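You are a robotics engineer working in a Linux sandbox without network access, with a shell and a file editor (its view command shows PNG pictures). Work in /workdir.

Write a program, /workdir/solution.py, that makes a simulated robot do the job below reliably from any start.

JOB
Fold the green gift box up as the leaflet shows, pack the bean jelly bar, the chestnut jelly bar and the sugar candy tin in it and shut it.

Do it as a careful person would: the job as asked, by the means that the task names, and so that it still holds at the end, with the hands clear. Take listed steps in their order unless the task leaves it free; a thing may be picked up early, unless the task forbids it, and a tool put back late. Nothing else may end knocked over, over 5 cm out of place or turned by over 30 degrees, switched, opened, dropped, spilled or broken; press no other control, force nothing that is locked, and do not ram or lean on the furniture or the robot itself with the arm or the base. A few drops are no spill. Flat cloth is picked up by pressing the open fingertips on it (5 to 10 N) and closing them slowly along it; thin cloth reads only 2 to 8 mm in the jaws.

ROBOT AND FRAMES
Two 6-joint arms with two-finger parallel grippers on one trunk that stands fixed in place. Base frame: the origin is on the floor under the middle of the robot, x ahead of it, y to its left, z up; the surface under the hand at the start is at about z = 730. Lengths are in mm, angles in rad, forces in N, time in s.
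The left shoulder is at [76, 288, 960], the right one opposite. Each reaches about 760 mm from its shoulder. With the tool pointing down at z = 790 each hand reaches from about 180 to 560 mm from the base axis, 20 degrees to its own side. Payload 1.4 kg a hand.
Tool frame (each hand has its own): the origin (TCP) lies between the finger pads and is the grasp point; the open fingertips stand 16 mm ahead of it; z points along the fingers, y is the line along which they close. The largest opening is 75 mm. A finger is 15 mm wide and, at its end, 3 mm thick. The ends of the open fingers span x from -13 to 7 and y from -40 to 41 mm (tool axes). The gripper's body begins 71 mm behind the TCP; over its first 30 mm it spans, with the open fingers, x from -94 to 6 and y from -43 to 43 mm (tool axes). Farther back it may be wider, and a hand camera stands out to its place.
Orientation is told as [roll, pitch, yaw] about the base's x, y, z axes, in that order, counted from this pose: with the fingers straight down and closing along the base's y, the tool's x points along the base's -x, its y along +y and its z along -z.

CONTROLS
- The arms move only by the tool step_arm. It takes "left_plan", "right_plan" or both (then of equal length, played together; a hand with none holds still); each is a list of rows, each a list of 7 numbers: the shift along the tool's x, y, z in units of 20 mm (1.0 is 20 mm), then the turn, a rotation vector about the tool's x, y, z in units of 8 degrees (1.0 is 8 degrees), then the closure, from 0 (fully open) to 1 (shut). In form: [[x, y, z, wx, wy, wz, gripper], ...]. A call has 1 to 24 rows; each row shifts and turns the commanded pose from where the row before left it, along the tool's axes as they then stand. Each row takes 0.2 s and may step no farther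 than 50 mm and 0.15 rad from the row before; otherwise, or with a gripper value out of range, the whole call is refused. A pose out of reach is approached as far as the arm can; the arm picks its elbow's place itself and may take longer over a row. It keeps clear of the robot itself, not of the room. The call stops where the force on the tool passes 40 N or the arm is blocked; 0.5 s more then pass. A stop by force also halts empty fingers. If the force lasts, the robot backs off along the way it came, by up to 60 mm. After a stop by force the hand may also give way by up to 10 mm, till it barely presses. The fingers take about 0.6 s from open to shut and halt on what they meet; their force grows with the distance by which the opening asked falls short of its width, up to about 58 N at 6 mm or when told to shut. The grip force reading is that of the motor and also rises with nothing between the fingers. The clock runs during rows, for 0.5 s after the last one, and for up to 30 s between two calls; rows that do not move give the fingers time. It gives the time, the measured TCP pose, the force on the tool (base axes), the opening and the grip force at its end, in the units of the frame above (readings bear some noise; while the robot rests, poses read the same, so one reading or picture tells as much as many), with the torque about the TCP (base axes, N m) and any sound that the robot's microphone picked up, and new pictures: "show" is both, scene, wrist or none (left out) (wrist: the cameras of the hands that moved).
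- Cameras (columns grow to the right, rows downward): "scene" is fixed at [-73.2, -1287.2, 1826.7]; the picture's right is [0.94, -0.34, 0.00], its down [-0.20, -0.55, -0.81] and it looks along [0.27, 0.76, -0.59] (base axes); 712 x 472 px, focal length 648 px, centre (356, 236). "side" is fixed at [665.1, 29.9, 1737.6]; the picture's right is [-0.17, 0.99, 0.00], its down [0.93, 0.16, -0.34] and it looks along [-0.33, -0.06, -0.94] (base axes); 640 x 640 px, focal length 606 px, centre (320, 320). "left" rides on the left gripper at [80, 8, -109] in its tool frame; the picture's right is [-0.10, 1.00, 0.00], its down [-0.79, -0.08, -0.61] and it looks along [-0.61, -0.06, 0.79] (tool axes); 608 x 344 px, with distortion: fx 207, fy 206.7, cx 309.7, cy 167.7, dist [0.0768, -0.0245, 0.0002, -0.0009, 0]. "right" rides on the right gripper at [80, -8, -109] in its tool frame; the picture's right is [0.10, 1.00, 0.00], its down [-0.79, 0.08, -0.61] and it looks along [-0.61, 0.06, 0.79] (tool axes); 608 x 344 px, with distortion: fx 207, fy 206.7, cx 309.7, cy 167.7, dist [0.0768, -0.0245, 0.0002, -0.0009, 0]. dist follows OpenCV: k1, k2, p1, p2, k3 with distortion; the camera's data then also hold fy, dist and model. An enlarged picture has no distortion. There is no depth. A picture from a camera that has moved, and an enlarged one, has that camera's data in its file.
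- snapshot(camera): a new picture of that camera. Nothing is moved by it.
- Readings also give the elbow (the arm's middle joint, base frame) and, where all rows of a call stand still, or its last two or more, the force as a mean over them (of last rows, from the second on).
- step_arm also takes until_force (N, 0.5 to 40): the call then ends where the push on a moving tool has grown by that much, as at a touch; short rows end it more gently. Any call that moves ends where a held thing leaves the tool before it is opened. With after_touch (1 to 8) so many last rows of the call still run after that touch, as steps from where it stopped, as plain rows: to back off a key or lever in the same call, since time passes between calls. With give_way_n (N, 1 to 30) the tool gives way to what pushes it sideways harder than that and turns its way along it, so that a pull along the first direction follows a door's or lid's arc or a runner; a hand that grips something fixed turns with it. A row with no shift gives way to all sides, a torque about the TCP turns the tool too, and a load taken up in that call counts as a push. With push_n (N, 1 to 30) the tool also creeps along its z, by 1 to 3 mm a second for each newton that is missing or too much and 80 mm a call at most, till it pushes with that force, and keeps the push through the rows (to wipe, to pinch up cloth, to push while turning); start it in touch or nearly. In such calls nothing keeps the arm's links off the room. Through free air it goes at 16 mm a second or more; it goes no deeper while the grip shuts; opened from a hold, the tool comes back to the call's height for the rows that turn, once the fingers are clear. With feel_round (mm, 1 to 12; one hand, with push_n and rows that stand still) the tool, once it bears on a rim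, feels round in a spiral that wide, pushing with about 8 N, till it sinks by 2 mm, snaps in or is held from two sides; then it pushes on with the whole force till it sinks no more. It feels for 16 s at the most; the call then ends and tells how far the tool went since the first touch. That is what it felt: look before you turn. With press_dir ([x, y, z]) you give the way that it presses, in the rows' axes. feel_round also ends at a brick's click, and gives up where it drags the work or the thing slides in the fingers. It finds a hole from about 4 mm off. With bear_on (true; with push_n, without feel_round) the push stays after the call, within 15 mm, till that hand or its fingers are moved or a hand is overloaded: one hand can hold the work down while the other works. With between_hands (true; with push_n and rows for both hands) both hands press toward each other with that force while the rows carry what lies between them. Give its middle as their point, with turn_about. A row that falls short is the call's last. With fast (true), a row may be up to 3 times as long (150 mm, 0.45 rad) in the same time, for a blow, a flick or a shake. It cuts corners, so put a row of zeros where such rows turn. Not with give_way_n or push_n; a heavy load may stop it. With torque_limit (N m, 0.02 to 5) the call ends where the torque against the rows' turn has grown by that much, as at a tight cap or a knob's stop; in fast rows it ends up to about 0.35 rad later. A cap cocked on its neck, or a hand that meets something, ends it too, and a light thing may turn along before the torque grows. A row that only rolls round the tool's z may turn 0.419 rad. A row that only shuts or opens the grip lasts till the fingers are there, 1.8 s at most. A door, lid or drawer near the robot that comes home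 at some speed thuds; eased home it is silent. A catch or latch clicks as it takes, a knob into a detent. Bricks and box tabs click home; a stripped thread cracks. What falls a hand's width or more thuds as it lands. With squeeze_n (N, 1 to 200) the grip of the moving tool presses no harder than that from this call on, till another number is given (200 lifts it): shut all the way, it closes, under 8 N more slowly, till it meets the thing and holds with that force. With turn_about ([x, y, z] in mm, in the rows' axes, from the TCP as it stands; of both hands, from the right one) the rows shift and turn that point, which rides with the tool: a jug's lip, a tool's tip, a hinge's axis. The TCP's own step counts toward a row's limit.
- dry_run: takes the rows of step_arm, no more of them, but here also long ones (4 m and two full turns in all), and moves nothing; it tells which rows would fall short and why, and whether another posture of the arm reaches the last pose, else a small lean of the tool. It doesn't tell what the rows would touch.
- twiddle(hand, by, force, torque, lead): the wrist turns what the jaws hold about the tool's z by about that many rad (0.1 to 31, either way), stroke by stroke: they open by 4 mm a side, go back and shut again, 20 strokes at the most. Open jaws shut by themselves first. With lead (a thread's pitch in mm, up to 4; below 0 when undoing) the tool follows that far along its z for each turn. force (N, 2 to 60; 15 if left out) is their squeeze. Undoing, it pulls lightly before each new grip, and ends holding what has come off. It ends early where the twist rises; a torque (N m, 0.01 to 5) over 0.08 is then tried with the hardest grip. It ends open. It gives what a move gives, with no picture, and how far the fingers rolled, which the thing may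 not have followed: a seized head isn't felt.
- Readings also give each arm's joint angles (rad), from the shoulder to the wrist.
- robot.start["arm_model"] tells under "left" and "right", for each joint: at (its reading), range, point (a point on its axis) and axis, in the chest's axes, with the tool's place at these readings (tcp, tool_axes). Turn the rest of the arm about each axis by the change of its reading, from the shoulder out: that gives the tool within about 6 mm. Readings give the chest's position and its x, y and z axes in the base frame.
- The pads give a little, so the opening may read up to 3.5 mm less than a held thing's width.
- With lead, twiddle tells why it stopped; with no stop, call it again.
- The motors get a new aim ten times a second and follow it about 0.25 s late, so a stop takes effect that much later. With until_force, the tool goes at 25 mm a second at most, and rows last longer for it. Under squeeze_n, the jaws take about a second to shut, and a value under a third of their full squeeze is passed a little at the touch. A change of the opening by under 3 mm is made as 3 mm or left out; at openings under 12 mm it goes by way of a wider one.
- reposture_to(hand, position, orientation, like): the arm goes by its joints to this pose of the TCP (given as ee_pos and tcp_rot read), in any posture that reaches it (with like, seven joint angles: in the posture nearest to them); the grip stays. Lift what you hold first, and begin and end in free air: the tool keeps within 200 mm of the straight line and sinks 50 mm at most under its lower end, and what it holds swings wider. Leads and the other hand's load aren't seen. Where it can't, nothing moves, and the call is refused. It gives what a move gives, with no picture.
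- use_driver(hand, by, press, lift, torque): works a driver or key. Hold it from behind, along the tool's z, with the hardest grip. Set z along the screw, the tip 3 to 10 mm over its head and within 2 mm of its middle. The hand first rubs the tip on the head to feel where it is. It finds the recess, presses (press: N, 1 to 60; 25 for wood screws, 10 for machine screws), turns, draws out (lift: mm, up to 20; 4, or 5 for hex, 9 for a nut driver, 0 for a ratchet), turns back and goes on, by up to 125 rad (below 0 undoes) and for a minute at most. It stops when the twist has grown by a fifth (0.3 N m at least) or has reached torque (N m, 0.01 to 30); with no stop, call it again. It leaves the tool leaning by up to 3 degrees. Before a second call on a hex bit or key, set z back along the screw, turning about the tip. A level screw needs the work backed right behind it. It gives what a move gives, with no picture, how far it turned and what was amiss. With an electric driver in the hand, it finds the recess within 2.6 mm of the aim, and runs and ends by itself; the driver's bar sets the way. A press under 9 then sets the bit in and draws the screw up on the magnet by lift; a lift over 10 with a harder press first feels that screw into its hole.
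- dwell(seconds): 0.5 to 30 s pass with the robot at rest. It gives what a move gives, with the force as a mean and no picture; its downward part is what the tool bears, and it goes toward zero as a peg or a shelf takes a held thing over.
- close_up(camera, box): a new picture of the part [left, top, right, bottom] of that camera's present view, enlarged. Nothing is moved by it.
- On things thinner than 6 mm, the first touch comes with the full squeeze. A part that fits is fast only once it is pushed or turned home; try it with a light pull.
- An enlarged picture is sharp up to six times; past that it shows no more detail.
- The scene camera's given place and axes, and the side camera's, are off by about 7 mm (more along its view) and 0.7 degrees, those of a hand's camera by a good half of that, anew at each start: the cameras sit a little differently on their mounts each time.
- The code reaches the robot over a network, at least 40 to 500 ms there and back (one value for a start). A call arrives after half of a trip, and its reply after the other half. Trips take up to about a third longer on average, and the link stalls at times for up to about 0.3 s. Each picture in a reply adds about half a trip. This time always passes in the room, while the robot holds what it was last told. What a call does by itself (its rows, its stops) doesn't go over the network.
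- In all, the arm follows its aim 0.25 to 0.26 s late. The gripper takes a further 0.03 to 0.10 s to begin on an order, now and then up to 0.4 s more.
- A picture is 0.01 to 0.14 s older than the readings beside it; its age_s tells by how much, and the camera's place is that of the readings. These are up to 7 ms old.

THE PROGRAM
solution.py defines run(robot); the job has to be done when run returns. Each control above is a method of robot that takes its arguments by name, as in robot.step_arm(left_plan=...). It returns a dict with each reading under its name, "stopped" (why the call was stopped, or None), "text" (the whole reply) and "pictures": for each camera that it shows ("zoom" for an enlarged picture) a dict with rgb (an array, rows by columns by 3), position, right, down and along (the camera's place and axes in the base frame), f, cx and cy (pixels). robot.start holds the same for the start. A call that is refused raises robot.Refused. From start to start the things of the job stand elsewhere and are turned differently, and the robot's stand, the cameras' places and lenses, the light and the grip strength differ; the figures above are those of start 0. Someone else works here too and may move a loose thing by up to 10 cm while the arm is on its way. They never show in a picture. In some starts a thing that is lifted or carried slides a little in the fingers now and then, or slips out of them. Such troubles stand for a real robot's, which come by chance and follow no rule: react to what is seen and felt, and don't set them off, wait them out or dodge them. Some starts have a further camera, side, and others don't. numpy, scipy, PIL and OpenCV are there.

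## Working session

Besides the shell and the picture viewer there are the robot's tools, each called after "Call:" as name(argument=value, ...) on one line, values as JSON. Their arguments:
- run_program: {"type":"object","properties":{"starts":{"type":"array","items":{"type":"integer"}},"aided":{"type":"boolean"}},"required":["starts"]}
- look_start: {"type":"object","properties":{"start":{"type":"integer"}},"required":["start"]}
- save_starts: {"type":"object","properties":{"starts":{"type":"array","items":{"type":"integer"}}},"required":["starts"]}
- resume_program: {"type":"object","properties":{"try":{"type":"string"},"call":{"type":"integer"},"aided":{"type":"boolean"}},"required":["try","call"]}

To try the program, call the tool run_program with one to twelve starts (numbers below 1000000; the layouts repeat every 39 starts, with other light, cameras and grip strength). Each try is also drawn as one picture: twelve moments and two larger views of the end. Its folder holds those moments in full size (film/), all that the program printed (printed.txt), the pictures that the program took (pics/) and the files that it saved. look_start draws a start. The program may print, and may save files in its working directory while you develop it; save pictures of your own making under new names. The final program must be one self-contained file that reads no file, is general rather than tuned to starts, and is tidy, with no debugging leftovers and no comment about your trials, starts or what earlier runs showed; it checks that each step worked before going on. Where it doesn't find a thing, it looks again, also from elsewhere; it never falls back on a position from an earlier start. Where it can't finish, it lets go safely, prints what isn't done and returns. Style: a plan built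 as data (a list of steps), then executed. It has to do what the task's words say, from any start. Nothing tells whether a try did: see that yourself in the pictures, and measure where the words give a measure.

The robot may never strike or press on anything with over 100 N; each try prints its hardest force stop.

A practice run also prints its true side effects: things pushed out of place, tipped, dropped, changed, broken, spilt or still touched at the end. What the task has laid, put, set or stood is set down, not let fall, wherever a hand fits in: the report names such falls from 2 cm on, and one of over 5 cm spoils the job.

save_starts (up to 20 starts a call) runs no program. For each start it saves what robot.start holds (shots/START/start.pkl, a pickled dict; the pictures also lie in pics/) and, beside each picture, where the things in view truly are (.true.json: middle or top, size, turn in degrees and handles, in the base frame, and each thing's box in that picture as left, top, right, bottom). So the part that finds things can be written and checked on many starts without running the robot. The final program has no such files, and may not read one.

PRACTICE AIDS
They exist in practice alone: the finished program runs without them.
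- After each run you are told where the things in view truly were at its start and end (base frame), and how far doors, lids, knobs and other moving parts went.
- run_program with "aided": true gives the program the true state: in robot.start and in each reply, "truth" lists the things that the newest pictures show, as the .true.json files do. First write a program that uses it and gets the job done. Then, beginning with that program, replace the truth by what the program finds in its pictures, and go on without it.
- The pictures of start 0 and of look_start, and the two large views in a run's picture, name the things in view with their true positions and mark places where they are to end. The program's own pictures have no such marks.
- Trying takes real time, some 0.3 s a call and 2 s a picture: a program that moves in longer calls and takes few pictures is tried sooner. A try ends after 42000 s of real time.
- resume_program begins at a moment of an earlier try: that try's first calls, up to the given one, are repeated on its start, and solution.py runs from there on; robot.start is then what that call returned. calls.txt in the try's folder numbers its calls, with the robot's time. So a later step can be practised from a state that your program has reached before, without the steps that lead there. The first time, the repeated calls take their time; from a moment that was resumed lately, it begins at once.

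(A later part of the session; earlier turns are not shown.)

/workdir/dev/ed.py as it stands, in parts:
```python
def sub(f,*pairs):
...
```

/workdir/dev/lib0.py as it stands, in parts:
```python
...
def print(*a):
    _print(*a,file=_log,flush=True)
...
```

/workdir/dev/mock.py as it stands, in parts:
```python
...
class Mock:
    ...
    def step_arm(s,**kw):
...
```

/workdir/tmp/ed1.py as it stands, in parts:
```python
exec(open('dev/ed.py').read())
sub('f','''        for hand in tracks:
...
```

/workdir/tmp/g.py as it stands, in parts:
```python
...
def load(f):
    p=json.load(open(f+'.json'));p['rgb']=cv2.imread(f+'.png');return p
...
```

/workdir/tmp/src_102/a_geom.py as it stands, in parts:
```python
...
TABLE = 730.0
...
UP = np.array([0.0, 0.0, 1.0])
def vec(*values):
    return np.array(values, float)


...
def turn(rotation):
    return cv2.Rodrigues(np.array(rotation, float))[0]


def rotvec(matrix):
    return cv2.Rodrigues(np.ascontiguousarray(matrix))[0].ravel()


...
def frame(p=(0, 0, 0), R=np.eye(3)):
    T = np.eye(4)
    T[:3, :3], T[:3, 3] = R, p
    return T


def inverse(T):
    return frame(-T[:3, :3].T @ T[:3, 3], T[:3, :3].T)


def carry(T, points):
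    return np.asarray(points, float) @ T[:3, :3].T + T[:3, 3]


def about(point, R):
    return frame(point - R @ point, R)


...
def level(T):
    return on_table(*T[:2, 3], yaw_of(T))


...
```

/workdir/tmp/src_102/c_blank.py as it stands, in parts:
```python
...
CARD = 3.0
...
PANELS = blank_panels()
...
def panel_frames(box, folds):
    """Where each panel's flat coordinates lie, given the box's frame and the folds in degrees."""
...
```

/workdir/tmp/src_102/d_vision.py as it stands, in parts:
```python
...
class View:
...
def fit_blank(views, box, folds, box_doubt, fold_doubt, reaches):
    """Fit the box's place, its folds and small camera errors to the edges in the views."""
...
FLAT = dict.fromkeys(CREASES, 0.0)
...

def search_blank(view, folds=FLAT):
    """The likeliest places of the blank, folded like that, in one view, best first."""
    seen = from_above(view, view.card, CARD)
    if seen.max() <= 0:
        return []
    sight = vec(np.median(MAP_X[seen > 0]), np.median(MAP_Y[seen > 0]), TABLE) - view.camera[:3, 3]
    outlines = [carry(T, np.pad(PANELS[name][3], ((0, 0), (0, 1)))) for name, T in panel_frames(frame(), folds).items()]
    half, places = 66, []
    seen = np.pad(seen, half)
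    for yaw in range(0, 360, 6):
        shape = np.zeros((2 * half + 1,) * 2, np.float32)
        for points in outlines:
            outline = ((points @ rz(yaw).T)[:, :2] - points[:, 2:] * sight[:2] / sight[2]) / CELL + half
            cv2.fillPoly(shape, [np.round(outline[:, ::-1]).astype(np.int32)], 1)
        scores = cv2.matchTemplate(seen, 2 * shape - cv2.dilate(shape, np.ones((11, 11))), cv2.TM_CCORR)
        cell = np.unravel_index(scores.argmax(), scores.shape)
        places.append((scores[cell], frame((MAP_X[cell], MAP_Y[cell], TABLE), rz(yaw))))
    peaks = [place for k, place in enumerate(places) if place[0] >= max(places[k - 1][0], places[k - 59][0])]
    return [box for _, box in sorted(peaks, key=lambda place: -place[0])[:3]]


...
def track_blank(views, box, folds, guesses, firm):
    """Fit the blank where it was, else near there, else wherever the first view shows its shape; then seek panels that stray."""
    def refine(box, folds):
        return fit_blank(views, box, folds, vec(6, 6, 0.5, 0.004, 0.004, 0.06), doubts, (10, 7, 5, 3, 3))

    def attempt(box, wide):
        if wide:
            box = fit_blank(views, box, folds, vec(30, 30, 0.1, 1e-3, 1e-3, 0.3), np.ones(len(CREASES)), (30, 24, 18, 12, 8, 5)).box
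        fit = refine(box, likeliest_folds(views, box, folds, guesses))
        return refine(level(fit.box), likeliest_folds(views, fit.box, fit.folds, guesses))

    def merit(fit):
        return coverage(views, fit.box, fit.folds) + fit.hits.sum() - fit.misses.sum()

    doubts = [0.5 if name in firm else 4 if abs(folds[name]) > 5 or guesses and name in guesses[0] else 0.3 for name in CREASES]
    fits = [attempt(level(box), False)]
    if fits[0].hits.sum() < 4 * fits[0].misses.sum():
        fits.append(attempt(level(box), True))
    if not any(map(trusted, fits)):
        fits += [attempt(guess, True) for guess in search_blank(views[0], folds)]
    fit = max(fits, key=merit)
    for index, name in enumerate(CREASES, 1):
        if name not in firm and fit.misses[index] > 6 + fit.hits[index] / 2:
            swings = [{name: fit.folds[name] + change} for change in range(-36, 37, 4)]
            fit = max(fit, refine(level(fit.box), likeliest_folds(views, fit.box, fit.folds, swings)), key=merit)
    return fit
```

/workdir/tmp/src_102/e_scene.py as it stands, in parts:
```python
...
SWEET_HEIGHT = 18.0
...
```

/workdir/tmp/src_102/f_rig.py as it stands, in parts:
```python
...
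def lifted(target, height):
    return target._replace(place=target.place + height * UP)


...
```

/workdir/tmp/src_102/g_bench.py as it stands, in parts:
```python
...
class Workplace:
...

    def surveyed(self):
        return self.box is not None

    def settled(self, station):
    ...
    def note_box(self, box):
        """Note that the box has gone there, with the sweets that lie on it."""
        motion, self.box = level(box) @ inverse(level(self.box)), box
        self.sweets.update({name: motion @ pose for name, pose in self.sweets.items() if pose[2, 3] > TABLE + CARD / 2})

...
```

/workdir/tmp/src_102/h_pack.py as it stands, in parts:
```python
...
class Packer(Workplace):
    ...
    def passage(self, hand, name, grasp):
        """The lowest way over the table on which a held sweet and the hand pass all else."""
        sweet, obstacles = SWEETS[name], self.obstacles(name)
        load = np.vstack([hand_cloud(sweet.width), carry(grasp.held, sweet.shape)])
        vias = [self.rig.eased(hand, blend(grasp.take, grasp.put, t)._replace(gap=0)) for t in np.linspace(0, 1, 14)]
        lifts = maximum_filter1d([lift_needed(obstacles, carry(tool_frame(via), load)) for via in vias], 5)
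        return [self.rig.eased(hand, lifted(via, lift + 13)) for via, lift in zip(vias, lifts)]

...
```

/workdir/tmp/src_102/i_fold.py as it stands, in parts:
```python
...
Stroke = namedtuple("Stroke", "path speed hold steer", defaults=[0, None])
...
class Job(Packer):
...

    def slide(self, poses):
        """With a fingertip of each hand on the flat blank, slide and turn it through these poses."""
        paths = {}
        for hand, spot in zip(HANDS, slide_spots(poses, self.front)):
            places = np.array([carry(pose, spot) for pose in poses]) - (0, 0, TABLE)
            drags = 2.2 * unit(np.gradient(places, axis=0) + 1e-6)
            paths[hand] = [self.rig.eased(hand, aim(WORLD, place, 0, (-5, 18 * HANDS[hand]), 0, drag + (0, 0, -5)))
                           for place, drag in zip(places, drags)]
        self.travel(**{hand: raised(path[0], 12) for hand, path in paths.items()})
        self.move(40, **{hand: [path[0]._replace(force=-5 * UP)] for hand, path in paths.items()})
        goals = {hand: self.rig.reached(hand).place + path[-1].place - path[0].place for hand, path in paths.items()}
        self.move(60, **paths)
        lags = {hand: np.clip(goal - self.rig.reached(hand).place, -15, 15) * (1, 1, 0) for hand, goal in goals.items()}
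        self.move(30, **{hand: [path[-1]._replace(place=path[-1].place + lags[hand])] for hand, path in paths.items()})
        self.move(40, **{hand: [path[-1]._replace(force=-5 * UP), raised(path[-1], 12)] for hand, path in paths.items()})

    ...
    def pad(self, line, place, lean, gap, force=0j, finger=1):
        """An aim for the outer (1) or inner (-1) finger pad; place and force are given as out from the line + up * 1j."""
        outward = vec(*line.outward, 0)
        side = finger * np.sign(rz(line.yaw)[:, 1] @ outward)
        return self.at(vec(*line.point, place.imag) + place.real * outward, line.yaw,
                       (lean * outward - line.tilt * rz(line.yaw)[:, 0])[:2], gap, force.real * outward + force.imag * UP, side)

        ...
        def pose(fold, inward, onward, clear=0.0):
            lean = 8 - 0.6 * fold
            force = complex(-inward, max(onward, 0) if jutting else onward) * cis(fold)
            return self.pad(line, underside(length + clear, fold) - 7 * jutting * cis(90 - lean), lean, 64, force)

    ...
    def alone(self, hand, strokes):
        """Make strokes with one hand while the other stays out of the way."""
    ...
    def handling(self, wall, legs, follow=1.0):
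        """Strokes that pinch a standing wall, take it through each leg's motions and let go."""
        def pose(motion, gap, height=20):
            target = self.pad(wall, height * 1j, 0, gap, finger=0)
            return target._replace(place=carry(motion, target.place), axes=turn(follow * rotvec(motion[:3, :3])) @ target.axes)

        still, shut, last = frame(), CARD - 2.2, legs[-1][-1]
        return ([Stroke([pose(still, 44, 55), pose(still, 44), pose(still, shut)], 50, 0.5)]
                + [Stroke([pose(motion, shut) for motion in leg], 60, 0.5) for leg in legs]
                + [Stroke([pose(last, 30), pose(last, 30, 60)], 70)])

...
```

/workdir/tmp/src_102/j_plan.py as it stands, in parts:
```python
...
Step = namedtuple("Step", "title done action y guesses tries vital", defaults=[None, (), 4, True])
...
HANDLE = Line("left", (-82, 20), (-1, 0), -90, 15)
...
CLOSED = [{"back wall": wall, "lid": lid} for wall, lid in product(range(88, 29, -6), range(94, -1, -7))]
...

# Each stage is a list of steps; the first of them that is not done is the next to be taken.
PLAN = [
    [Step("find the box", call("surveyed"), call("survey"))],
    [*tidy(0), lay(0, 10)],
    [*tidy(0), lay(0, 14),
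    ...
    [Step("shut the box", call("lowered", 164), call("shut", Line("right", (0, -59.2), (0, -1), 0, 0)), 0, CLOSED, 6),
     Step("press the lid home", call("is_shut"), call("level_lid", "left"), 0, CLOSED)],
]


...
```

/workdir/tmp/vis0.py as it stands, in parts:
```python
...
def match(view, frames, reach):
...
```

```bash
cd /workdir && cat > tmp/held.py <<'E'
import glob,gzip,pickle,re,os,sys
sys.path.insert(0,'.')
out=[]
for d in sorted(glob.glob('runs/08[4-9]*')+glob.glob('runs/09*')):
    if not os.path.exists(d+'/log.txt'): continue
    L=open(d+'/log.txt').read().split('\n');inpack=False
    for i,l in enumerate(L):
        if l.startswith('>'): inpack=l.startswith('> pack');first=True;nm=l[11:16]
        m=re.match(r'\s+look (\d+) (\d+)/(\d+)',l)
        if m and inpack and first:
            first=False
            f=f'{d}/v_{int(m[1]):03d}.pkl'
            if not os.path.exists(f): out.append((d[5:],m[1],m[2],m[3],nm,None,None));continue
            try: t=pickle.load(gzip.open(f))[2]
            except Exception as e: out.append((d[5:],m[1],m[2],m[3],nm,'err',None));continue
            s=[v for k,v in t.items() if k.startswith(nm)]
            out.append((d[5:],m[1],m[2],m[3],nm,s[0]['foot_top_z'][0] if s else None,s[0]['tilt'] if s else None))
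print(len(out))
import collections
by=collections.defaultdict(list)
for o in out: by[o[0]].append(f"{o[4]} {o[2]}/{o[3]} z{o[5]} t{o[6]}")
for k,v in by.items(): print(k,' | '.join(v))
E
python3 tmp/held.py
```

```text
101
084_start20 bean  278/81 z751.0 t1 | chest 337/97 z788.0 t1 | sugar 529/88 z787.0 t1
087_start23 bean  245/53 z748.0 t1 | chest 296/89 z787.0 t0 | sugar 523/64 z788.0 t1
087_start40 bean  297/49 z749.0 t1 | chest 339/101 z785.0 t1 | sugar 504/110 z786.0 t1
087_start44 bean  350/51 z762.0 t1 | chest 351/86 z786.0 t1 | sugar 539/89 z785.0 t1
087_start45 bean  227/27 z750.0 t1 | chest 283/65 z788.0 t0 | sugar 482/45 z785.0 t2
087_start47 bean  285/39 z752.0 t1 | chest 363/65 z786.0 t1 | sugar 548/46 z786.0 t1
087_start48 bean  259/70 z764.0 t1 | chest 304/86 z787.0 t1 | sugar 485/89 z785.0 t1
087_start51 bean  290/95 z765.0 t1 | chest 307/127 z787.0 t1 | sugar 514/101 z789.0 t1
087_start53 bean  285/49 z780.0 t1 | chest 312/70 z788.0 t1 | sugar 546/32 z787.0 t1
088_start39 bean  222/90 z750.0 t1 | chest 277/147 z786.0 t1 | sugar 472/138 z785.0 t1
088_start42 bean  301/24 z757.0 t0 | chest 326/72 z786.0 t1 | sugar 521/46 z787.0 t1
088_start49 bean  287/64 z782.0 t1 | chest 315/81 z789.0 t0 | sugar 515/65 z786.0 t1
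088_start55 bean  261/91 z753.0 t1 | chest 326/113 z786.0 t1 | sugar 517/70 z785.0 t1
088_start57 bean  333/96 z781.0 t0 | chest 291/140 z788.0 t0 | sugar 481/153 z786.0 t1
088_start59 bean  224/57 z750.0 t1 | chest 313/112 z785.0 t1 | sugar 520/97 z788.0 t1
088_start60 bean  281/61 z744.0 t1 | chest 340/83 z788.0 t1 | sugar 536/61 z786.0 t1
091_start80 bean  248/121 z786.0 t1 | chest 288/107 z786.0 t1 | sugar 479/85 z787.0 t1
091_start87 bean  295/25 z751.0 t1 | chest 338/73 z785.0 t1 | sugar 545/56 z785.0 t1
091_start99 bean  340/79 z752.0 t1 | chest 357/107 z788.0 t1 | sugar 593/93 z785.0 t1
092_start100 bean  259/38 z751.0 t1 | chest 328/77 z786.0 t1 | sugar 520/48 z787.0 t1
092_start118 bean  317/47 z766.0 t1 | chest 357/79 z787.0 t1 | sugar 528/72 z787.0 t0
092_start120 bean  278/68 z757.0 t0 | chest 301/110 z787.0 t1 | sugar 612/179 z730.0 t0 | sugar 494/95 z787.0 t0
092_start124 bean  609/149 z730.0 t0 | bean  305/28 z744.0 t2 | chest 370/66 z786.0 t1 | sugar 555/57 z788.0 t1
092_start127 bean  269/121 z783.0 t1 | chest 250/165 z788.0 t1 | sugar 479/137 z787.0 t1
092_start130 bean  394/86 z787.0 t1 | chest 286/98 z785.0 t1 | sugar 501/66 z787.0 t0
097_start132 bean  296/56 z760.0 t1 | chest 345/88 z787.0 t0 | sugar 516/98 z786.0 t1
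097_start134 bean  326/45 z753.0 t1 | chest 365/86 z784.0 t0 | sugar 534/68 z785.0 t0
097_start135 bean  256/91 z766.0 t0 | chest 307/118 z786.0 t1 | sugar 499/86 z787.0 t1
097_start136 bean  263/79 z746.0 t1 | chest 323/111 z788.0 t1 | sugar 499/128 z788.0 t1
097_start137 bean  231/78 z760.0 t0 | chest 251/111 z786.0 t0 | sugar 457/82 z786.0 t1
097_start160 bean  301/56 z752.0 t1 | chest 354/91 z787.0 t1 | sugar 543/82 z785.0 t1
097_start161 bean  317/27 z761.0 t1 | chest 329/57 z785.0 t1 | sugar 516/39 z787.0 t0
097_start167 bean  248/99 z753.0 t1 | chest 309/113 z786.0 t1 | sugar 490/92 z786.0 t1
```

```bash
cd /workdir && python3 - <<'E'
from PIL import Image,ImageDraw
import glob,json,os,numpy as np
ims=[]
for d in ('104_start29','104_start30','104_start31','104_start32','104_start33'):
    fs=sorted(glob.glob(f'runs/{d}/pics/*_left.png'),key=lambda f:int(os.path.basename(f).split('_')[0]))
    for f in fs:
        a=np.asarray(Image.open(f).convert('RGB')).astype(int)[140:185,300:325]
        red=((a[...,0]-a[...,1])>25).mean()
        p=json.load(open(f[:-3]+'json'))['position']
        if red>0.05 and p[1]<130 and 860<p[2]<940 and int(os.path.basename(f).split('_')[0])>400:
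            im=Image.open(f).convert('RGB').crop((200,40,420,240)).resize((440,400));ImageDraw.Draw(im).text((3,3),f[5:]+str(p),fill=(255,0,0));ims.append(im);break
M=Image.new('RGB',(440*3,800))
for k,im in enumerate(ims): M.paste(im,(k%3*440,k//3*400))
M.save('tmp/a.png')
E
```

```text
(no output)
```

View /workdir/tmp/a.png

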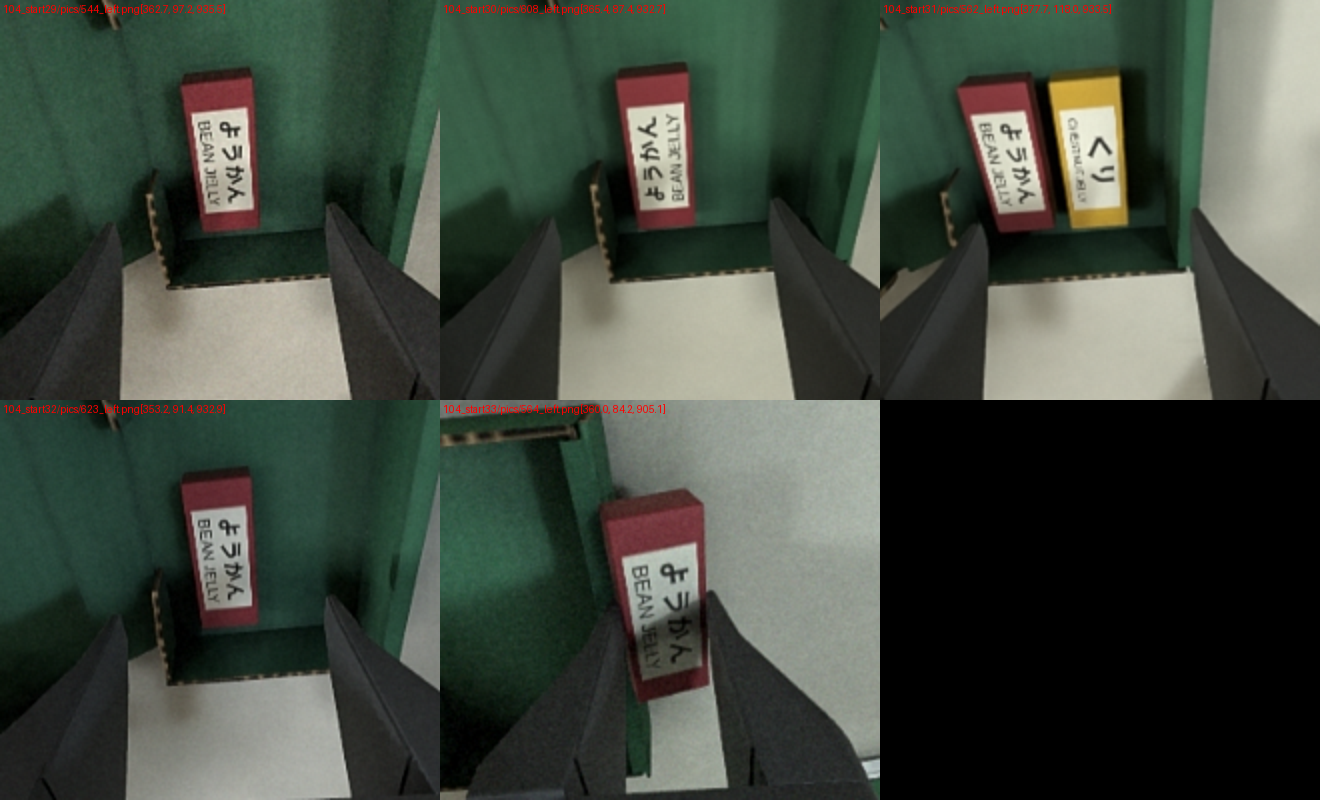

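```bash
cd /workdir && cat > solution.py <<'E'
def run(robot):
    def tell(r):
        t = robot.snapshot(camera="left").get("truth", [])
        print(r["left_ee_pos"], r["left_grip_width"], r["left_grip_force"], [(x["centre"], x["yaw"], x["tilt"], x["foot_top_z"]) for x in t if "bean" in x["name"]])
    tell(robot.start)
    tell(robot.step_arm(left_plan=[[0, 0, -1, 0, 0, 0, 1]] * 3 + [[0] * 6 + [1]]))
    for k in range(3):
        tell(robot.step_arm(left_plan=[[0, (-1) ** k * 1.0, 0, 0, 0, 0, 1]] * 5 + [[0] * 6 + [1]]))
E
```

```text
(no output)
```

Call:
resume_program(try="104_start33", call=506, aided=true)

```text
start 33: the program ran to its end; ended at 1142 s after 9 calls; force stops 0; side effects: sweets bean is still touched; picture: runs/106_start33/film.png
truly, at the start (base frame, mm): green gift box middle [436.0, -94.0, 731.0], turned -75.0 degrees; bean jelly bar middle [337.0, 227.0, 739.0], turned 60.0 degrees; green gift box inside top [438.0, -94.0, 733.0], turned -75.0 degrees; chestnut jelly bar middle [509.0, 180.0, 739.0], turned 23.0 degrees; sugar candy tin middle [288.0, -254.0, 739.0], turned 101.0 degrees; green gift box left side middle [411.0, 5.0, 731.0], turned to 0.0 degrees (shut 90.0, open 0.0); green gift box left front ear middle [332.0, -16.0, 731.0], turned to -0.0 degrees (shut 90.0, open 0.0); green gift box left back ear middle [487.0, 24.0, 731.0], turned to 0.0 degrees (shut 90.0, open 0.0); green gift box inner wall middle [313.0, -126.0, 731.0], turned to 0.0 degrees (shut 90.0, open 0.0); green gift box wall top middle [336.0, -120.0, 731.0], turned to -0.0 degrees (shut 90.0, open 0.0); green gift box front wall middle [359.0, -114.0, 731.0], turned to -0.0 degrees (shut 90.0, open 0.0); green gift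 box right front ear middle [383.0, -213.0, 731.0], turned to -0.0 degrees (shut 90.0, open 0.0); green gift box left lid wing middle [565.0, 34.0, 731.0], turned to 0.0 degrees (shut 90.0, open 0.0); green gift box right side middle [462.0, -193.0, 731.0], turned to 0.0 degrees (shut 90.0, open 0.0); green gift box back wall middle [514.0, -74.0, 731.0], turned to -0.0 degrees (shut 90.0, open 0.0); green gift box lid middle [586.0, -55.0, 731.0], turned to -0.0 degrees (shut 90.0, open 0.0)
truly, at the end (base frame, mm): green gift box middle [420.0, 88.0, 731.0], turned 167.0 degrees; bean jelly bar middle [377.0, 287.0, 842.0], turned -6.0 degrees; green gift box inside top [420.0, 87.0, 733.0], turned 167.0 degrees; chestnut jelly bar middle [461.0, 359.0, 739.0], turned 0.0 degrees; sugar candy tin middle [377.0, 367.0, 739.0], turned 91.0 degrees; green gift box right front ear middle [377.0, 155.0, 752.0], turned to 89.5 degrees (shut 90.0, open 0.0); green gift box wall top middle [432.0, 143.0, 773.0], turned to 89.2 degrees (shut 90.0, open 0.0); green gift box front wall middle [433.0, 146.0, 752.0], turned to 89.3 degrees (shut 90.0, open 0.0); green gift box inner wall middle [431.0, 139.0, 752.0], turned to 89.8 degrees (shut 90.0, open 0.0); green gift box right side middle [340.0, 106.0, 752.0], turned to 89.8 degrees (shut 90.0, open 0.0); green gift box lid flap middle [383.0, -78.0, 843.0], turned to 61.2 degrees (shut 90.0, open 0.0); green gift box left front ear middle [487.0, 131.0, 752.0], turned to 89.5 degrees (shut 90.0, open 0.0); green gift box right back ear middle [351.0, 47.0, 752.0], turned to 91.0 degrees (shut 90.0, open 0.0); green gift box left side middle [500.0, 71.0, 752.0], turned to 89.0 degrees (shut 90.0, open 0.0); green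 gift box lid middle [391.0, -41.0, 793.0], turned to 0.6 degrees (shut 90.0, open 0.0); green gift box left lid wing middle [467.0, -50.0, 805.0], turned to 92.1 degrees (shut 90.0, open 0.0)
truly, parts that move: green gift box left side turns from 90 (shut) to 0 (open) degrees: 0 at the start, -0.1 to 141 on the way, 89 at the end; green gift box left front ear turns from 90 (shut) to 0 (open) degrees: -0 at the start, -14.1 to 149 on the way, 89.5 at the end; green gift box left back ear turns from 90 (shut) to 0 (open) degrees: 0 at the start, -14 to 155.1 on the way, 91 at the end; green gift box inner wall turns from 90 (shut) to 0 (open) degrees: 0 at the start, 0 to 108.6 on the way, 89.8 at the end; green gift box wall top turns from 90 (shut) to 0 (open) degrees: -0 at the start, -0 to 97.5 on the way, 89.2 at the end; green gift box front wall turns from 90 (shut) to 0 (open) degrees: -0 at the start, -0 to 90.6 on the way, 89.3 at the end; green gift box right front ear turns from 90 (shut) to 0 (open) degrees: -0 at the start, -25.2 to 147.5 on the way, 89.5 at the end; green gift box left lid wing turns from 90 (shut) to 0 (open) degrees: 0 at the start, 0 to 154.9 on the way, 92.1 at the end
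[368.3, 190.1, 804.7] 29.9 2.1 [([370.0, 193.0, 782.0], -6.0, 0, [772.0, 791.0])]
[367.1, 189.8, 861.9] 29.9 2.1 [([368.0, 192.0, 839.0], -6.0, 1, [829.0, 848.0])]
[376.5, 288.6, 864.1] 29.9 2.3 [([377.0, 288.0, 841.0], -6.0, 0, [832.0, 850.0])]
[367.6, 188.3, 864.1] 29.9 2.0 [([369.0, 190.0, 841.0], -6.0, 0, [832.0, 850.0])]
[376.4, 287.8, 864.7] 29.9 1.8 [([377.0, 287.0, 842.0], -6.0, 0, [832.0, 851.0])]
```

```bash
cd /workdir && cp tmp/final_104.py solution.py; ls runs/106_start33/pics; python3 - <<'E'
from PIL import Image,ImageDraw
import glob,json,os,numpy as np
ims=[]
num=lambda f:int(os.path.basename(f).split('_')[0])
sel=[]
for d,n in (('104_start29',544),('104_start30',608),('104_start32',623),('104_start33',565)):
    sel.append([f for f in sorted(glob.glob(f'runs/{d}/pics/*_left.png'),key=num) if num(f)<n][-1])
sel+=sorted(glob.glob('runs/106_start33/pics/*_left.png'),key=num)[-5:-3]
for f in sel:
    p=json.load(open(f[:-3]+'json'))['position']
    im=Image.open(f).convert('RGB').crop((235,60,385,220)).resize((450,480),Image.BICUBIC);ImageDraw.Draw(im).text((3,3),f[5:]+str(p),fill=(255,0,0));ims.append(im)
M=Image.new('RGB',(450*3,960))
for k,im in enumerate(ims): M.paste(im,(k%3*450,k//3*480))
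M.save('tmp/a.png')
E
```

```text
564_left.json
564_left.png
566_left.json
566_left.png
568_left.json
568_left.png
570_left.json
570_left.png
572_left.json
572_left.png
```

View /workdir/tmp/a.png

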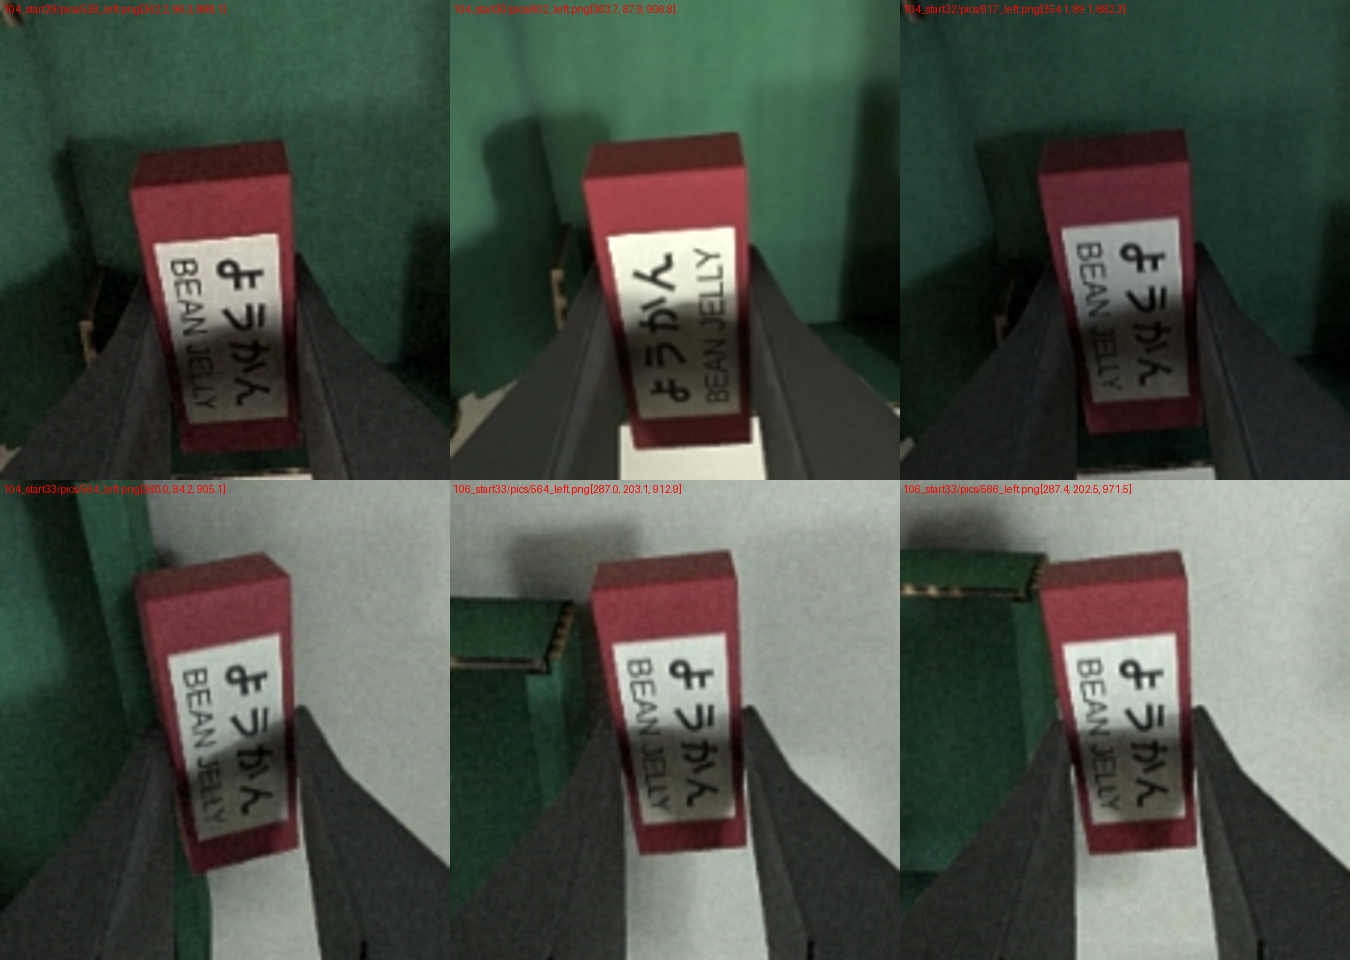

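```bash
cd /workdir && cat > solution.py <<'E'
def run(robot):
    def tell(r):
        t = robot.snapshot(camera="left").get("truth", [])
        print(r["left_ee_pos"], r["left_grip_width"], r["left_grip_force"], [(x["centre"], x["yaw"], x["tilt"], x["foot_top_z"]) for x in t if "bean" in x["name"]])
    tell(robot.start)
    for k in range(4):
        tell(robot.step_arm(left_plan=[[0, 0, -0.5, 0, 0, 0, 1]] * 2 + [[0] * 6 + [1]]))
    for k in range(3):
        tell(robot.step_arm(left_plan=[[0, (-1) ** k * -1.0, 0, 0, 0, 0, 1]] * 4 + [[0] * 6 + [1]]))
E
```

```text
(no output)
```

Call:
resume_program(try="104_start33", call=505, aided=true)

```text
start 33: the program ran to its end; ended at 1143 s after 15 calls; force stops 0; side effects: none; picture: runs/107_start33/film.png
truly, at the start (base frame, mm): green gift box middle [436.0, -94.0, 731.0], turned -75.0 degrees; bean jelly bar middle [337.0, 227.0, 739.0], turned 60.0 degrees; green gift box inside top [438.0, -94.0, 733.0], turned -75.0 degrees; chestnut jelly bar middle [509.0, 180.0, 739.0], turned 23.0 degrees; sugar candy tin middle [288.0, -254.0, 739.0], turned 101.0 degrees; green gift box left side middle [411.0, 5.0, 731.0], turned to 0.0 degrees (shut 90.0, open 0.0); green gift box left front ear middle [332.0, -16.0, 731.0], turned to -0.0 degrees (shut 90.0, open 0.0); green gift box left back ear middle [487.0, 24.0, 731.0], turned to 0.0 degrees (shut 90.0, open 0.0); green gift box inner wall middle [313.0, -126.0, 731.0], turned to 0.0 degrees (shut 90.0, open 0.0); green gift box wall top middle [336.0, -120.0, 731.0], turned to -0.0 degrees (shut 90.0, open 0.0); green gift box front wall middle [359.0, -114.0, 731.0], turned to -0.0 degrees (shut 90.0, open 0.0); green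 gift box right front ear middle [383.0, -213.0, 731.0], turned to -0.0 degrees (shut 90.0, open 0.0); green gift box left lid wing middle [565.0, 34.0, 731.0], turned to 0.0 degrees (shut 90.0, open 0.0); green gift box right side middle [462.0, -193.0, 731.0], turned to 0.0 degrees (shut 90.0, open 0.0); green gift box back wall middle [514.0, -74.0, 731.0], turned to -0.0 degrees (shut 90.0, open 0.0); green gift box lid middle [586.0, -55.0, 731.0], turned to -0.0 degrees (shut 90.0, open 0.0)
truly, at the end (base frame, mm): green gift box middle [420.0, 88.0, 731.0], turned 167.0 degrees; bean jelly bar middle [297.0, 321.0, 739.0], turned 0.0 degrees; green gift box inside top [420.0, 87.0, 733.0], turned 167.0 degrees; chestnut jelly bar middle [461.0, 359.0, 739.0], turned 0.0 degrees; sugar candy tin middle [377.0, 367.0, 739.0], turned 91.0 degrees; green gift box right front ear middle [377.0, 155.0, 752.0], turned to 89.5 degrees (shut 90.0, open 0.0); green gift box right side middle [340.0, 106.0, 752.0], turned to 89.8 degrees (shut 90.0, open 0.0); green gift box wall top middle [432.0, 143.0, 773.0], turned to 89.2 degrees (shut 90.0, open 0.0); green gift box front wall middle [433.0, 146.0, 752.0], turned to 89.3 degrees (shut 90.0, open 0.0); green gift box inner wall middle [431.0, 139.0, 752.0], turned to 89.8 degrees (shut 90.0, open 0.0); green gift box right back ear middle [351.0, 47.0, 752.0], turned to 91.0 degrees (shut 90.0, open 0.0); green gift box lid flap middle [383.0, -78.0, 843.0], turned to 61.2 degrees (shut 90.0, open 0.0); green gift box left front ear middle [487.0, 131.0, 752.0], turned to 89.5 degrees (shut 90.0, open 0.0); green gift box right lid wing middle [318.0, -16.0, 805.0], turned to 93.1 degrees (shut 90.0, open 0.0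); green gift box back wall middle [404.0, 15.0, 745.0], turned to 39.5 degrees (shut 90.0, open 0.0); green gift box left side middle [500.0, 71.0, 752.0], turned to 89.0 degrees (shut 90.0, open 0.0)
truly, parts that move: green gift box left side turns from 90 (shut) to 0 (open) degrees: 0 at the start, -0.1 to 141 on the way, 89 at the end; green gift box left front ear turns from 90 (shut) to 0 (open) degrees: -0 at the start, -14.1 to 149 on the way, 89.5 at the end; green gift box left back ear turns from 90 (shut) to 0 (open) degrees: 0 at the start, -14 to 155.1 on the way, 91 at the end; green gift box inner wall turns from 90 (shut) to 0 (open) degrees: 0 at the start, 0 to 108.6 on the way, 89.8 at the end; green gift box wall top turns from 90 (shut) to 0 (open) degrees: -0 at the start, -0 to 97.5 on the way, 89.2 at the end; green gift box front wall turns from 90 (shut) to 0 (open) degrees: -0 at the start, -0 to 90.6 on the way, 89.3 at the end; green gift box right front ear turns from 90 (shut) to 0 (open) degrees: -0 at the start, -25.2 to 147.5 on the way, 89.5 at the end; green gift box left lid wing turns from 90 (shut) to 0 (open) degrees: 0 at the start, 0 to 154.9 on the way, 92.1 at the end
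[295.2, 322.0, 747.7] 29.9 6.5 [([300.0, 321.0, 739.0], 0.0, 0, [730.0, 748.0])]
[294.6, 322.0, 768.0] 7.5 0.0 [([297.0, 321.0, 739.0], 0.0, 0, [730.0, 748.0])]
[292.0, 321.2, 786.4] 0.0 0.1 [([297.0, 321.0, 739.0], 0.0, 0, [730.0, 748.0])]
[292.5, 321.2, 805.9] 0.0 0.0 [([297.0, 321.0, 739.0], 0.0, 0, [730.0, 748.0])]
[292.8, 321.2, 825.2] 0.0 0.1 [([297.0, 321.0, 739.0], 0.0, 0, [730.0, 748.0])]
[295.5, 240.8, 827.5] 0.0 0.1 [([297.0, 321.0, 739.0], 0.0, 0, [730.0, 748.0])]
[293.7, 319.9, 826.9] 0.0 0.1 [([297.0, 321.0, 739.0], 0.0, 0, [730.0, 748.0])]
[294.4, 240.6, 826.2] 0.0 0.0 [([297.0, 321.0, 739.0], 0.0, 0, [730.0, 748.0])]
```

```bash
cd /workdir && cp tmp/final_104.py solution.py
cat > tmp/lost.py <<'E'
import glob,re,os
n=0
for d in sorted(glob.glob('runs/08[4-9]*')+glob.glob('runs/09*')+glob.glob('runs/10*')):
    if not os.path.exists(d+'/log.txt'): continue
    step='';o=[]
    for l in open(d+'/log.txt'):
        if l.startswith('>'): step=l[2:26].strip()
        m=re.match(r'\s+look (\d+) (\d+)/(\d+)',l)
        if m:
            n+=1
            if int(m[2])<=max(150,1.6*int(m[3])): o.append(f'{step}:{m[1]} {m[2]}/{m[3]}')
    if o: print(d,o[:8],len(o))
print(n)
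E
python3 tmp/lost.py; cat src/a_geom.py | sed -n 1,106p; cat src/c_blank.py | sed -n 1,113p
```

```text
runs/092_start127 ['pack the chestnut jelly:416 250/165'] 1
1273
"""Fold the green gift box as its leaflet shows, pack the three sweets in it and shut it.

The hand cameras first use the flat blank as a target to learn where the hands truly are. A hinged model of the
blank is then fitted to the pictures after each step of PLAN, and a step that did not take is made again.
"""
import re
from collections import Counter, namedtuple
from functools import cached_property, lru_cache
from itertools import product
from operator import methodcaller as call

import cv2
import numpy as np
from scipy.ndimage import maximum_filter1d
from scipy.optimize import least_squares
from scipy.spatial import cKDTree
from scipy.spatial.transform import Rotation

# ---------------------------------------------------------------- geometry

TABLE = 730.0
HANDS = {"left": 1, "right": -1}
DOWN = np.diag([-1.0, 1.0, -1.0])
UP = np.array([0.0, 0.0, 1.0])


def vec(*values):
    return np.array(values, float)


def unit(v):
    return v / np.linalg.norm(v, axis=-1, keepdims=True)


def capped(v, limit):
    return v * limit / max(limit, np.linalg.norm(v))


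def dot(a, b):
    return (a * b).sum(-1)


def best(options):
    """Of tuples that begin with a merit, the one with the highest."""
    return max(options, key=lambda option: option[0])


def cis(deg):
    return np.exp(1j * np.radians(deg))


def turn(rotation):
    return cv2.Rodrigues(np.array(rotation, float))[0]


def rotvec(matrix):
    return cv2.Rodrigues(np.ascontiguousarray(matrix))[0].ravel()


def rz(deg):
    return turn([0, 0, np.radians(deg)])


def wrap(deg, period=360.0):
    return (deg + period / 2) % period - period / 2


def frame(p=(0, 0, 0), R=np.eye(3)):
    T = np.eye(4)
    T[:3, :3], T[:3, 3] = R, p
    return T


def inverse(T):
    return frame(-T[:3, :3].T @ T[:3, 3], T[:3, :3].T)


def carry(T, points):
    return np.asarray(points, float) @ T[:3, :3].T + T[:3, 3]


def about(point, R):
    return frame(point - R @ point, R)


def yaw_of(T):
    return np.degrees(np.arctan2(T[1, 0], T[0, 0]))


def on_table(x, y, yaw=0.0):
    return frame((x, y, TABLE), rz(yaw))


def level(T):
    return on_table(*T[:2, 3], yaw_of(T))


def inside(polygon, points):
    """Which of the plane points lie within the polygon."""
    a, b = polygon, np.roll(polygon, -1, 0)
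    x, y = points[:, :1], points[:, 1:2]
    spans = (a[:, 1] > y) != (b[:, 1] > y)
    cross = a[:, 0] + (y - a[:, 1]) * (b[:, 0] - a[:, 0]) / (b[:, 1] - a[:, 1] + 1e-12)
    return (spans & (x < cross)).sum(1) % 2 == 1


# ---------------------------------------------------------------- the blank
# Box frame: origin on the table under the middle of the floor panel, u toward the lid, v to the left.

CARD = 3.0


def mirrored(half):
    return half + [(u, -v) for u, v in reversed(half)]


def blank_panels():
    """name -> (parent, point on the crease, axis about which it folds up, outline)"""
    panels = {
        "floor": (None, (0, 0), (0, 1), mirrored([(-59.1, 81.5), (59.2, 81.5)])),
        "front wall": ("floor", (-59.1, 0), (0, 1), mirrored([(-100, 83), (-59.1, 83)])),
        "wall top": ("front wall", (-100, 0), (0, 1), mirrored([(-106.9, 78.8), (-100, 79.2)])),
        "inner wall": ("wall top", (-106.9, 0), (0, 1), mirrored(
            [(-146.3, 27), (-149.3, 30), (-149.3, 60), (-146.3, 63.5), (-146.3, 75.7), (-106.9, 78.8)])),
        "back wall": ("floor", (59.2, 0), (0, -1), mirrored([(59.2, 81.5), (100, 81.5)])),
        "lid": ("back wall", (100, 0), (0, -1), mirrored([(100, 77), (208.7, 77)])),
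        "lid flap": ("lid", (208.7, 0), (0, -1), mirrored([(208.7, 72.2), (241.3, 60.8)])),
    }
    for name, s in HANDS.items():
        pairs = {
            " side": ("floor", (0, 81.5), (s, 0), [(-55.8, 81.5), (-55.8, 122.7), (55.8, 122.7), (55.8, 81.5)]),
            " front ear": (name + " side", (-55.8, 100), (0, 1),
                           [(-55.8, 84.8), (-109, 84.8), (-109, 110.2), (-89.8, 120.5), (-55.8, 120.5)]),
            " back ear": (name + " side", (55.8, 100), (0, -1),
                          [(55.8, 120.5), (84.4, 120.5), (103.9, 110.3), (103.9, 84.8), (55.8, 84.8)]),
            " lid wing": ("lid", (150, 77), (s, 0),
                          [(107.3, 77), (108, 83.2), (111.2, 88.5), (119.5, 96.8), (130.2, 103.7),
                           (142.8, 110), (189, 110), (202.4, 77)]),
        }
        for part, (parent, (u, v), axis, outline) in pairs.items():
            panels[name + part] = (parent, (u, s * v), axis, [(a, s * b) for a, b in outline])
    return {name: (parent, vec(*point, CARD / 2), vec(*axis, 0), np.array(outline, float))
            for name, (parent, point, axis, outline) in panels.items()}


PANELS = blank_panels()
NAMES = list(PANELS)
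CREASES = NAMES[1:]
PARENTS = np.array([NAMES.index(panel[0] or "floor") for panel in PANELS.values()])


def lineage(name):
    return [] if name == "floor" else [name] + lineage(PANELS[name][0])


def panel_frames(box, folds):
    """Where each panel's flat coordinates lie, given the box's frame and the folds in degrees."""
    frames = {"floor": box}
    for name in CREASES:
        parent, point, axis, _ = PANELS[name]
        frames[name] = frames[parent] @ about(point, turn(axis * np.radians(folds[name])))
    return frames


def blank_edges(spacing=3.0):
    """Points along the panels' edges: their panels, flat places and outward normals, and whether they are cut or creased."""
    rows = []
    for index, name in enumerate(NAMES):
        outline = PANELS[name][3]
        for a, b in zip(outline, np.roll(outline, -1, 0)):
            count = int(np.linalg.norm(b - a) / spacing)
            if count < 2:
                continue
            points = a + np.outer((np.arange(count) + 0.5) / count, b - a)
            normal = unit(vec(a[1] - b[1], b[0] - a[0]))
            if inside(outline, (a + b)[None] / 2 + 0.5 * normal)[0]:
                normal = -normal
            joined = np.array([inside(panel[3], points + 0.5 * normal) for panel in PANELS.values()]).T
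            rows += [(index, point, normal, not row.any()) for point, row in zip(points, joined) if not row[:index].any()]
    return map(np.array, zip(*rows))


EDGE_PANEL, EDGE_PLACE, EDGE_NORMAL, EDGE_CUT = blank_edges()
MIDDLE = vec(46, 0, 0)


@lru_cache(maxsize=None)
def panel_cloud(name):
    grid = corners(np.arange(-148, 242, 6), np.arange(-120, 121, 6), [CARD / 2])
    return grid[inside(PANELS[name][3], grid[:, :2])]


def blank_cloud(box, folds):
    """Points all over the card."""
    return np.vstack([carry(T, panel_cloud(name)) for name, T in panel_frames(box, folds).items()])


def between(start, goal):
    """Poses of the flat blank as its middle goes straight from one pose to the other and it turns evenly."""
    a, b, twist = carry(start, MIDDLE), carry(goal, MIDDLE), wrap(yaw_of(goal) - yaw_of(start))
    count = 2 + int(max(abs(twist) / 8, np.linalg.norm(b - a) / 25))
    return [frame(a + (b - a) * t, rz(yaw_of(start) + twist * t)) @ frame(-MIDDLE) for t in np.linspace(0, 1, count)]


def slide_spots(poses, front):
    """A spot on the blank for each hand that stays on the table, within reach and apart from the other in all poses."""
    spots = corners(np.arange(-130, 231, 20), np.arange(-100, 101, 20), [CARD])
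    spots = spots[np.any([inside(panel[3], spots[:, :2]) for panel in PANELS.values()], 0)
                  & (np.linalg.norm(spots[:, None, :2] - EDGE_PLACE[EDGE_CUT], axis=2).min(1) > 14)]
    places = np.array([carry(pose, spots)[:, :2] for pose in poses])
    ahead = np.minimum(places[..., 0] - 280, 4 * (places[..., 0] - front - 20))
    ease = [np.minimum(500 - np.linalg.norm(places - (30, 245 * s), axis=2), ahead).min(0) for s in HANDS.values()]
    apart = (places[:, :, None, 1] - places[:, None, :, 1]).min(0) - 70
    span = np.linalg.norm(spots[:, None] - spots, axis=2)
    score = np.minimum(np.minimum(ease[0][:, None], ease[1]), np.minimum(apart, 30)) + np.minimum(span, 230) / 4
    return spots[list(np.unravel_index(score.argmax(), score.shape))]
```

```bash
cd /workdir && cat dev/ed.py && python3 - <<'E'
exec(open('dev/ed.py').read())
sub('h','''        """The lowest way over the table on which a held sweet and the hand pass all else."""''',
'''        """The lowest way over the table on which a held sweet and the hand pass all else, even if it slides in the jaws."""''',
'lifted(via, lift + 13))','lifted(via, lift + 13 + min(lift, SWEET_HEIGHT)))')
sub('d','''def search_blank(view, folds=FLAT):
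    """The likeliest places of the blank, folded like that, in one view, best first."""''',
'''def search_blank(view, folds=FLAT, lying="floor"):
    """The likeliest places of the blank, folded like that and lying on that panel, in one view, best first."""''',
'''    outlines = [carry(T, np.pad(PANELS[name][3], ((0, 0), (0, 1)))) for name, T in panel_frames(frame(), folds).items()]
''','''    stance = inverse(panel_frames(frame(), folds)[lying])
    outlines = [carry(T, np.pad(PANELS[name][3], ((0, 0), (0, 1)))) for name, T in panel_frames(stance, folds).items()]
''','return [box for _, box in sorted(','return [box @ stance for _, box in sorted(',
'''        fits += [attempt(guess, True) for guess in search_blank(views[0], folds)]
''','''        fits += [attempt(guess, True) for guess in search_blank(views[0], folds)]
    if not any(map(trusted, fits)) and folds["back wall"] > 15:  # the box may have tipped back on to its lid
        fits += [fit_blank(views, guess, folds, vec(30, 30, 5, 0.1, 0.1, 0.3), doubts, (30, 24, 18, 12, 8, 5, 3, 3))
                 for view in views for guess in search_blank(view, folds, "lid")]
''')
sub('g','''    def surveyed(self):
        return self.box is not None
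''','''    def sees_box(self):
        return self.in_sight
''')
sub('i','''    def slide(self, poses):''','''    def upright(self):
        return self.box[2, 2] > 0.97

    def stand_up(self, wall):
        """Take a box that has tipped on to its lid by a standing wall, and set it back on its floor."""
        pivot, flat = carry(self.box, PANELS["back wall"][1]), level(self.box)
        swing, drop = rotvec(flat[:3, :3] @ self.box[:3, :3].T), (TABLE + CARD / 2 - pivot[2]) * UP
        poses = [frame(t * drop) @ about(pivot, turn(t * swing)) @ self.box for t in np.linspace(0, 1, 6)]
        self.alone(wall.hand, self.handling(wall, [[pose @ inverse(flat) for pose in poses]], 0.7))
        self.note_box(poses[-1])

    def slide(self, poses):''',
'''        still, shut, last = frame(), CARD - 2.2, legs[-1][-1]
        return ([Stroke([pose(still, 44, 55), pose(still, 44), pose(still, shut)], 50, 0.5)]''',
'''        first, shut, last = legs[0][0], CARD - 2.2, legs[-1][-1]
        return ([Stroke([pose(first, 44, 55), pose(first, 44), pose(first, shut)], 50, 0.5)]''')
sub('j','''# Each stage is a list of steps; the first of them that is not done is the next to be taken.
PLAN = [
    [Step("find the box", call("surveyed"), call("survey"))],
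''','''# Nothing else is done while the box is out of sight or tipped over.
KEEP_TRACK = [Step("find the box again", call("sees_box"), call("watch"), tries=2),
              Step("stand the box up", call("upright"), call("stand_up", HANDLE), 0)]

# Each stage is a list of steps; the first of them that is not done is the next to be taken.
PLAN = [[Step("find the box", call("sees_box"), call("survey"))]] + [KEEP_TRACK + stage for stage in (
''','''call("level_lid", "left"), 0, CLOSED)],
]
''','''call("level_lid", "left"), 0, CLOSED)],
)]
''')
E
grep -n "surveyed" src/* dev/*.py | head; ls runs/097_start132/*.pkl | tail -20 | tr '\n' ' '; grep "^>" runs/097_start132/log.txt | tail -8
```

```text
def sub(f,*pairs):
    import glob
    p=glob.glob(f'/workdir/src/{f}*.py')[0] if '/' not in f else '/workdir/'+f;s=open(p).read()
    for a,b in zip(pairs[::2],pairs[1::2]):
        if isinstance(a,tuple):
            assert s.count(a[0])==1,(s.count(a[0]),a[0]);i=s.index(a[0]);j=s.index(a[1],i+1) if a[1] else len(s);s=s[:i]+b+s[j:]
        else:
            assert s.count(a)==1,(s.count(a),a);s=s.replace(a,b)
    open(p,'w').write(s)
runs/097_start132/v_218.pkl runs/097_start132/v_232.pkl runs/097_start132/v_242.pkl runs/097_start132/v_274.pkl runs/097_start132/v_285.pkl runs/097_start132/v_295.pkl runs/097_start132/v_309.pkl runs/097_start132/v_325.pkl runs/097_start132/v_341.pkl runs/097_start132/v_355.pkl runs/097_start132/v_370.pkl runs/097_start132/v_387.pkl runs/097_start132/v_397.pkl runs/097_start132/v_405.pkl runs/097_start132/v_414.pkl runs/097_start132/v_422.pkl runs/097_start132/v_431.pkl runs/097_start132/v_439.pkl runs/097_start132/v_469.pkl runs/097_start132/v_479.pkl > loosen the back wall @341 t895
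> fold the lid flap @355 t930
> fold the back wall @370 t969
> pack the bean jelly bar @387 t1009
> pack the chestnut jelly bar @405 t1052
> pack the sugar candy tin @422 t1089
> shut the box @439 t1126
> press the lid home @469 t1189
```

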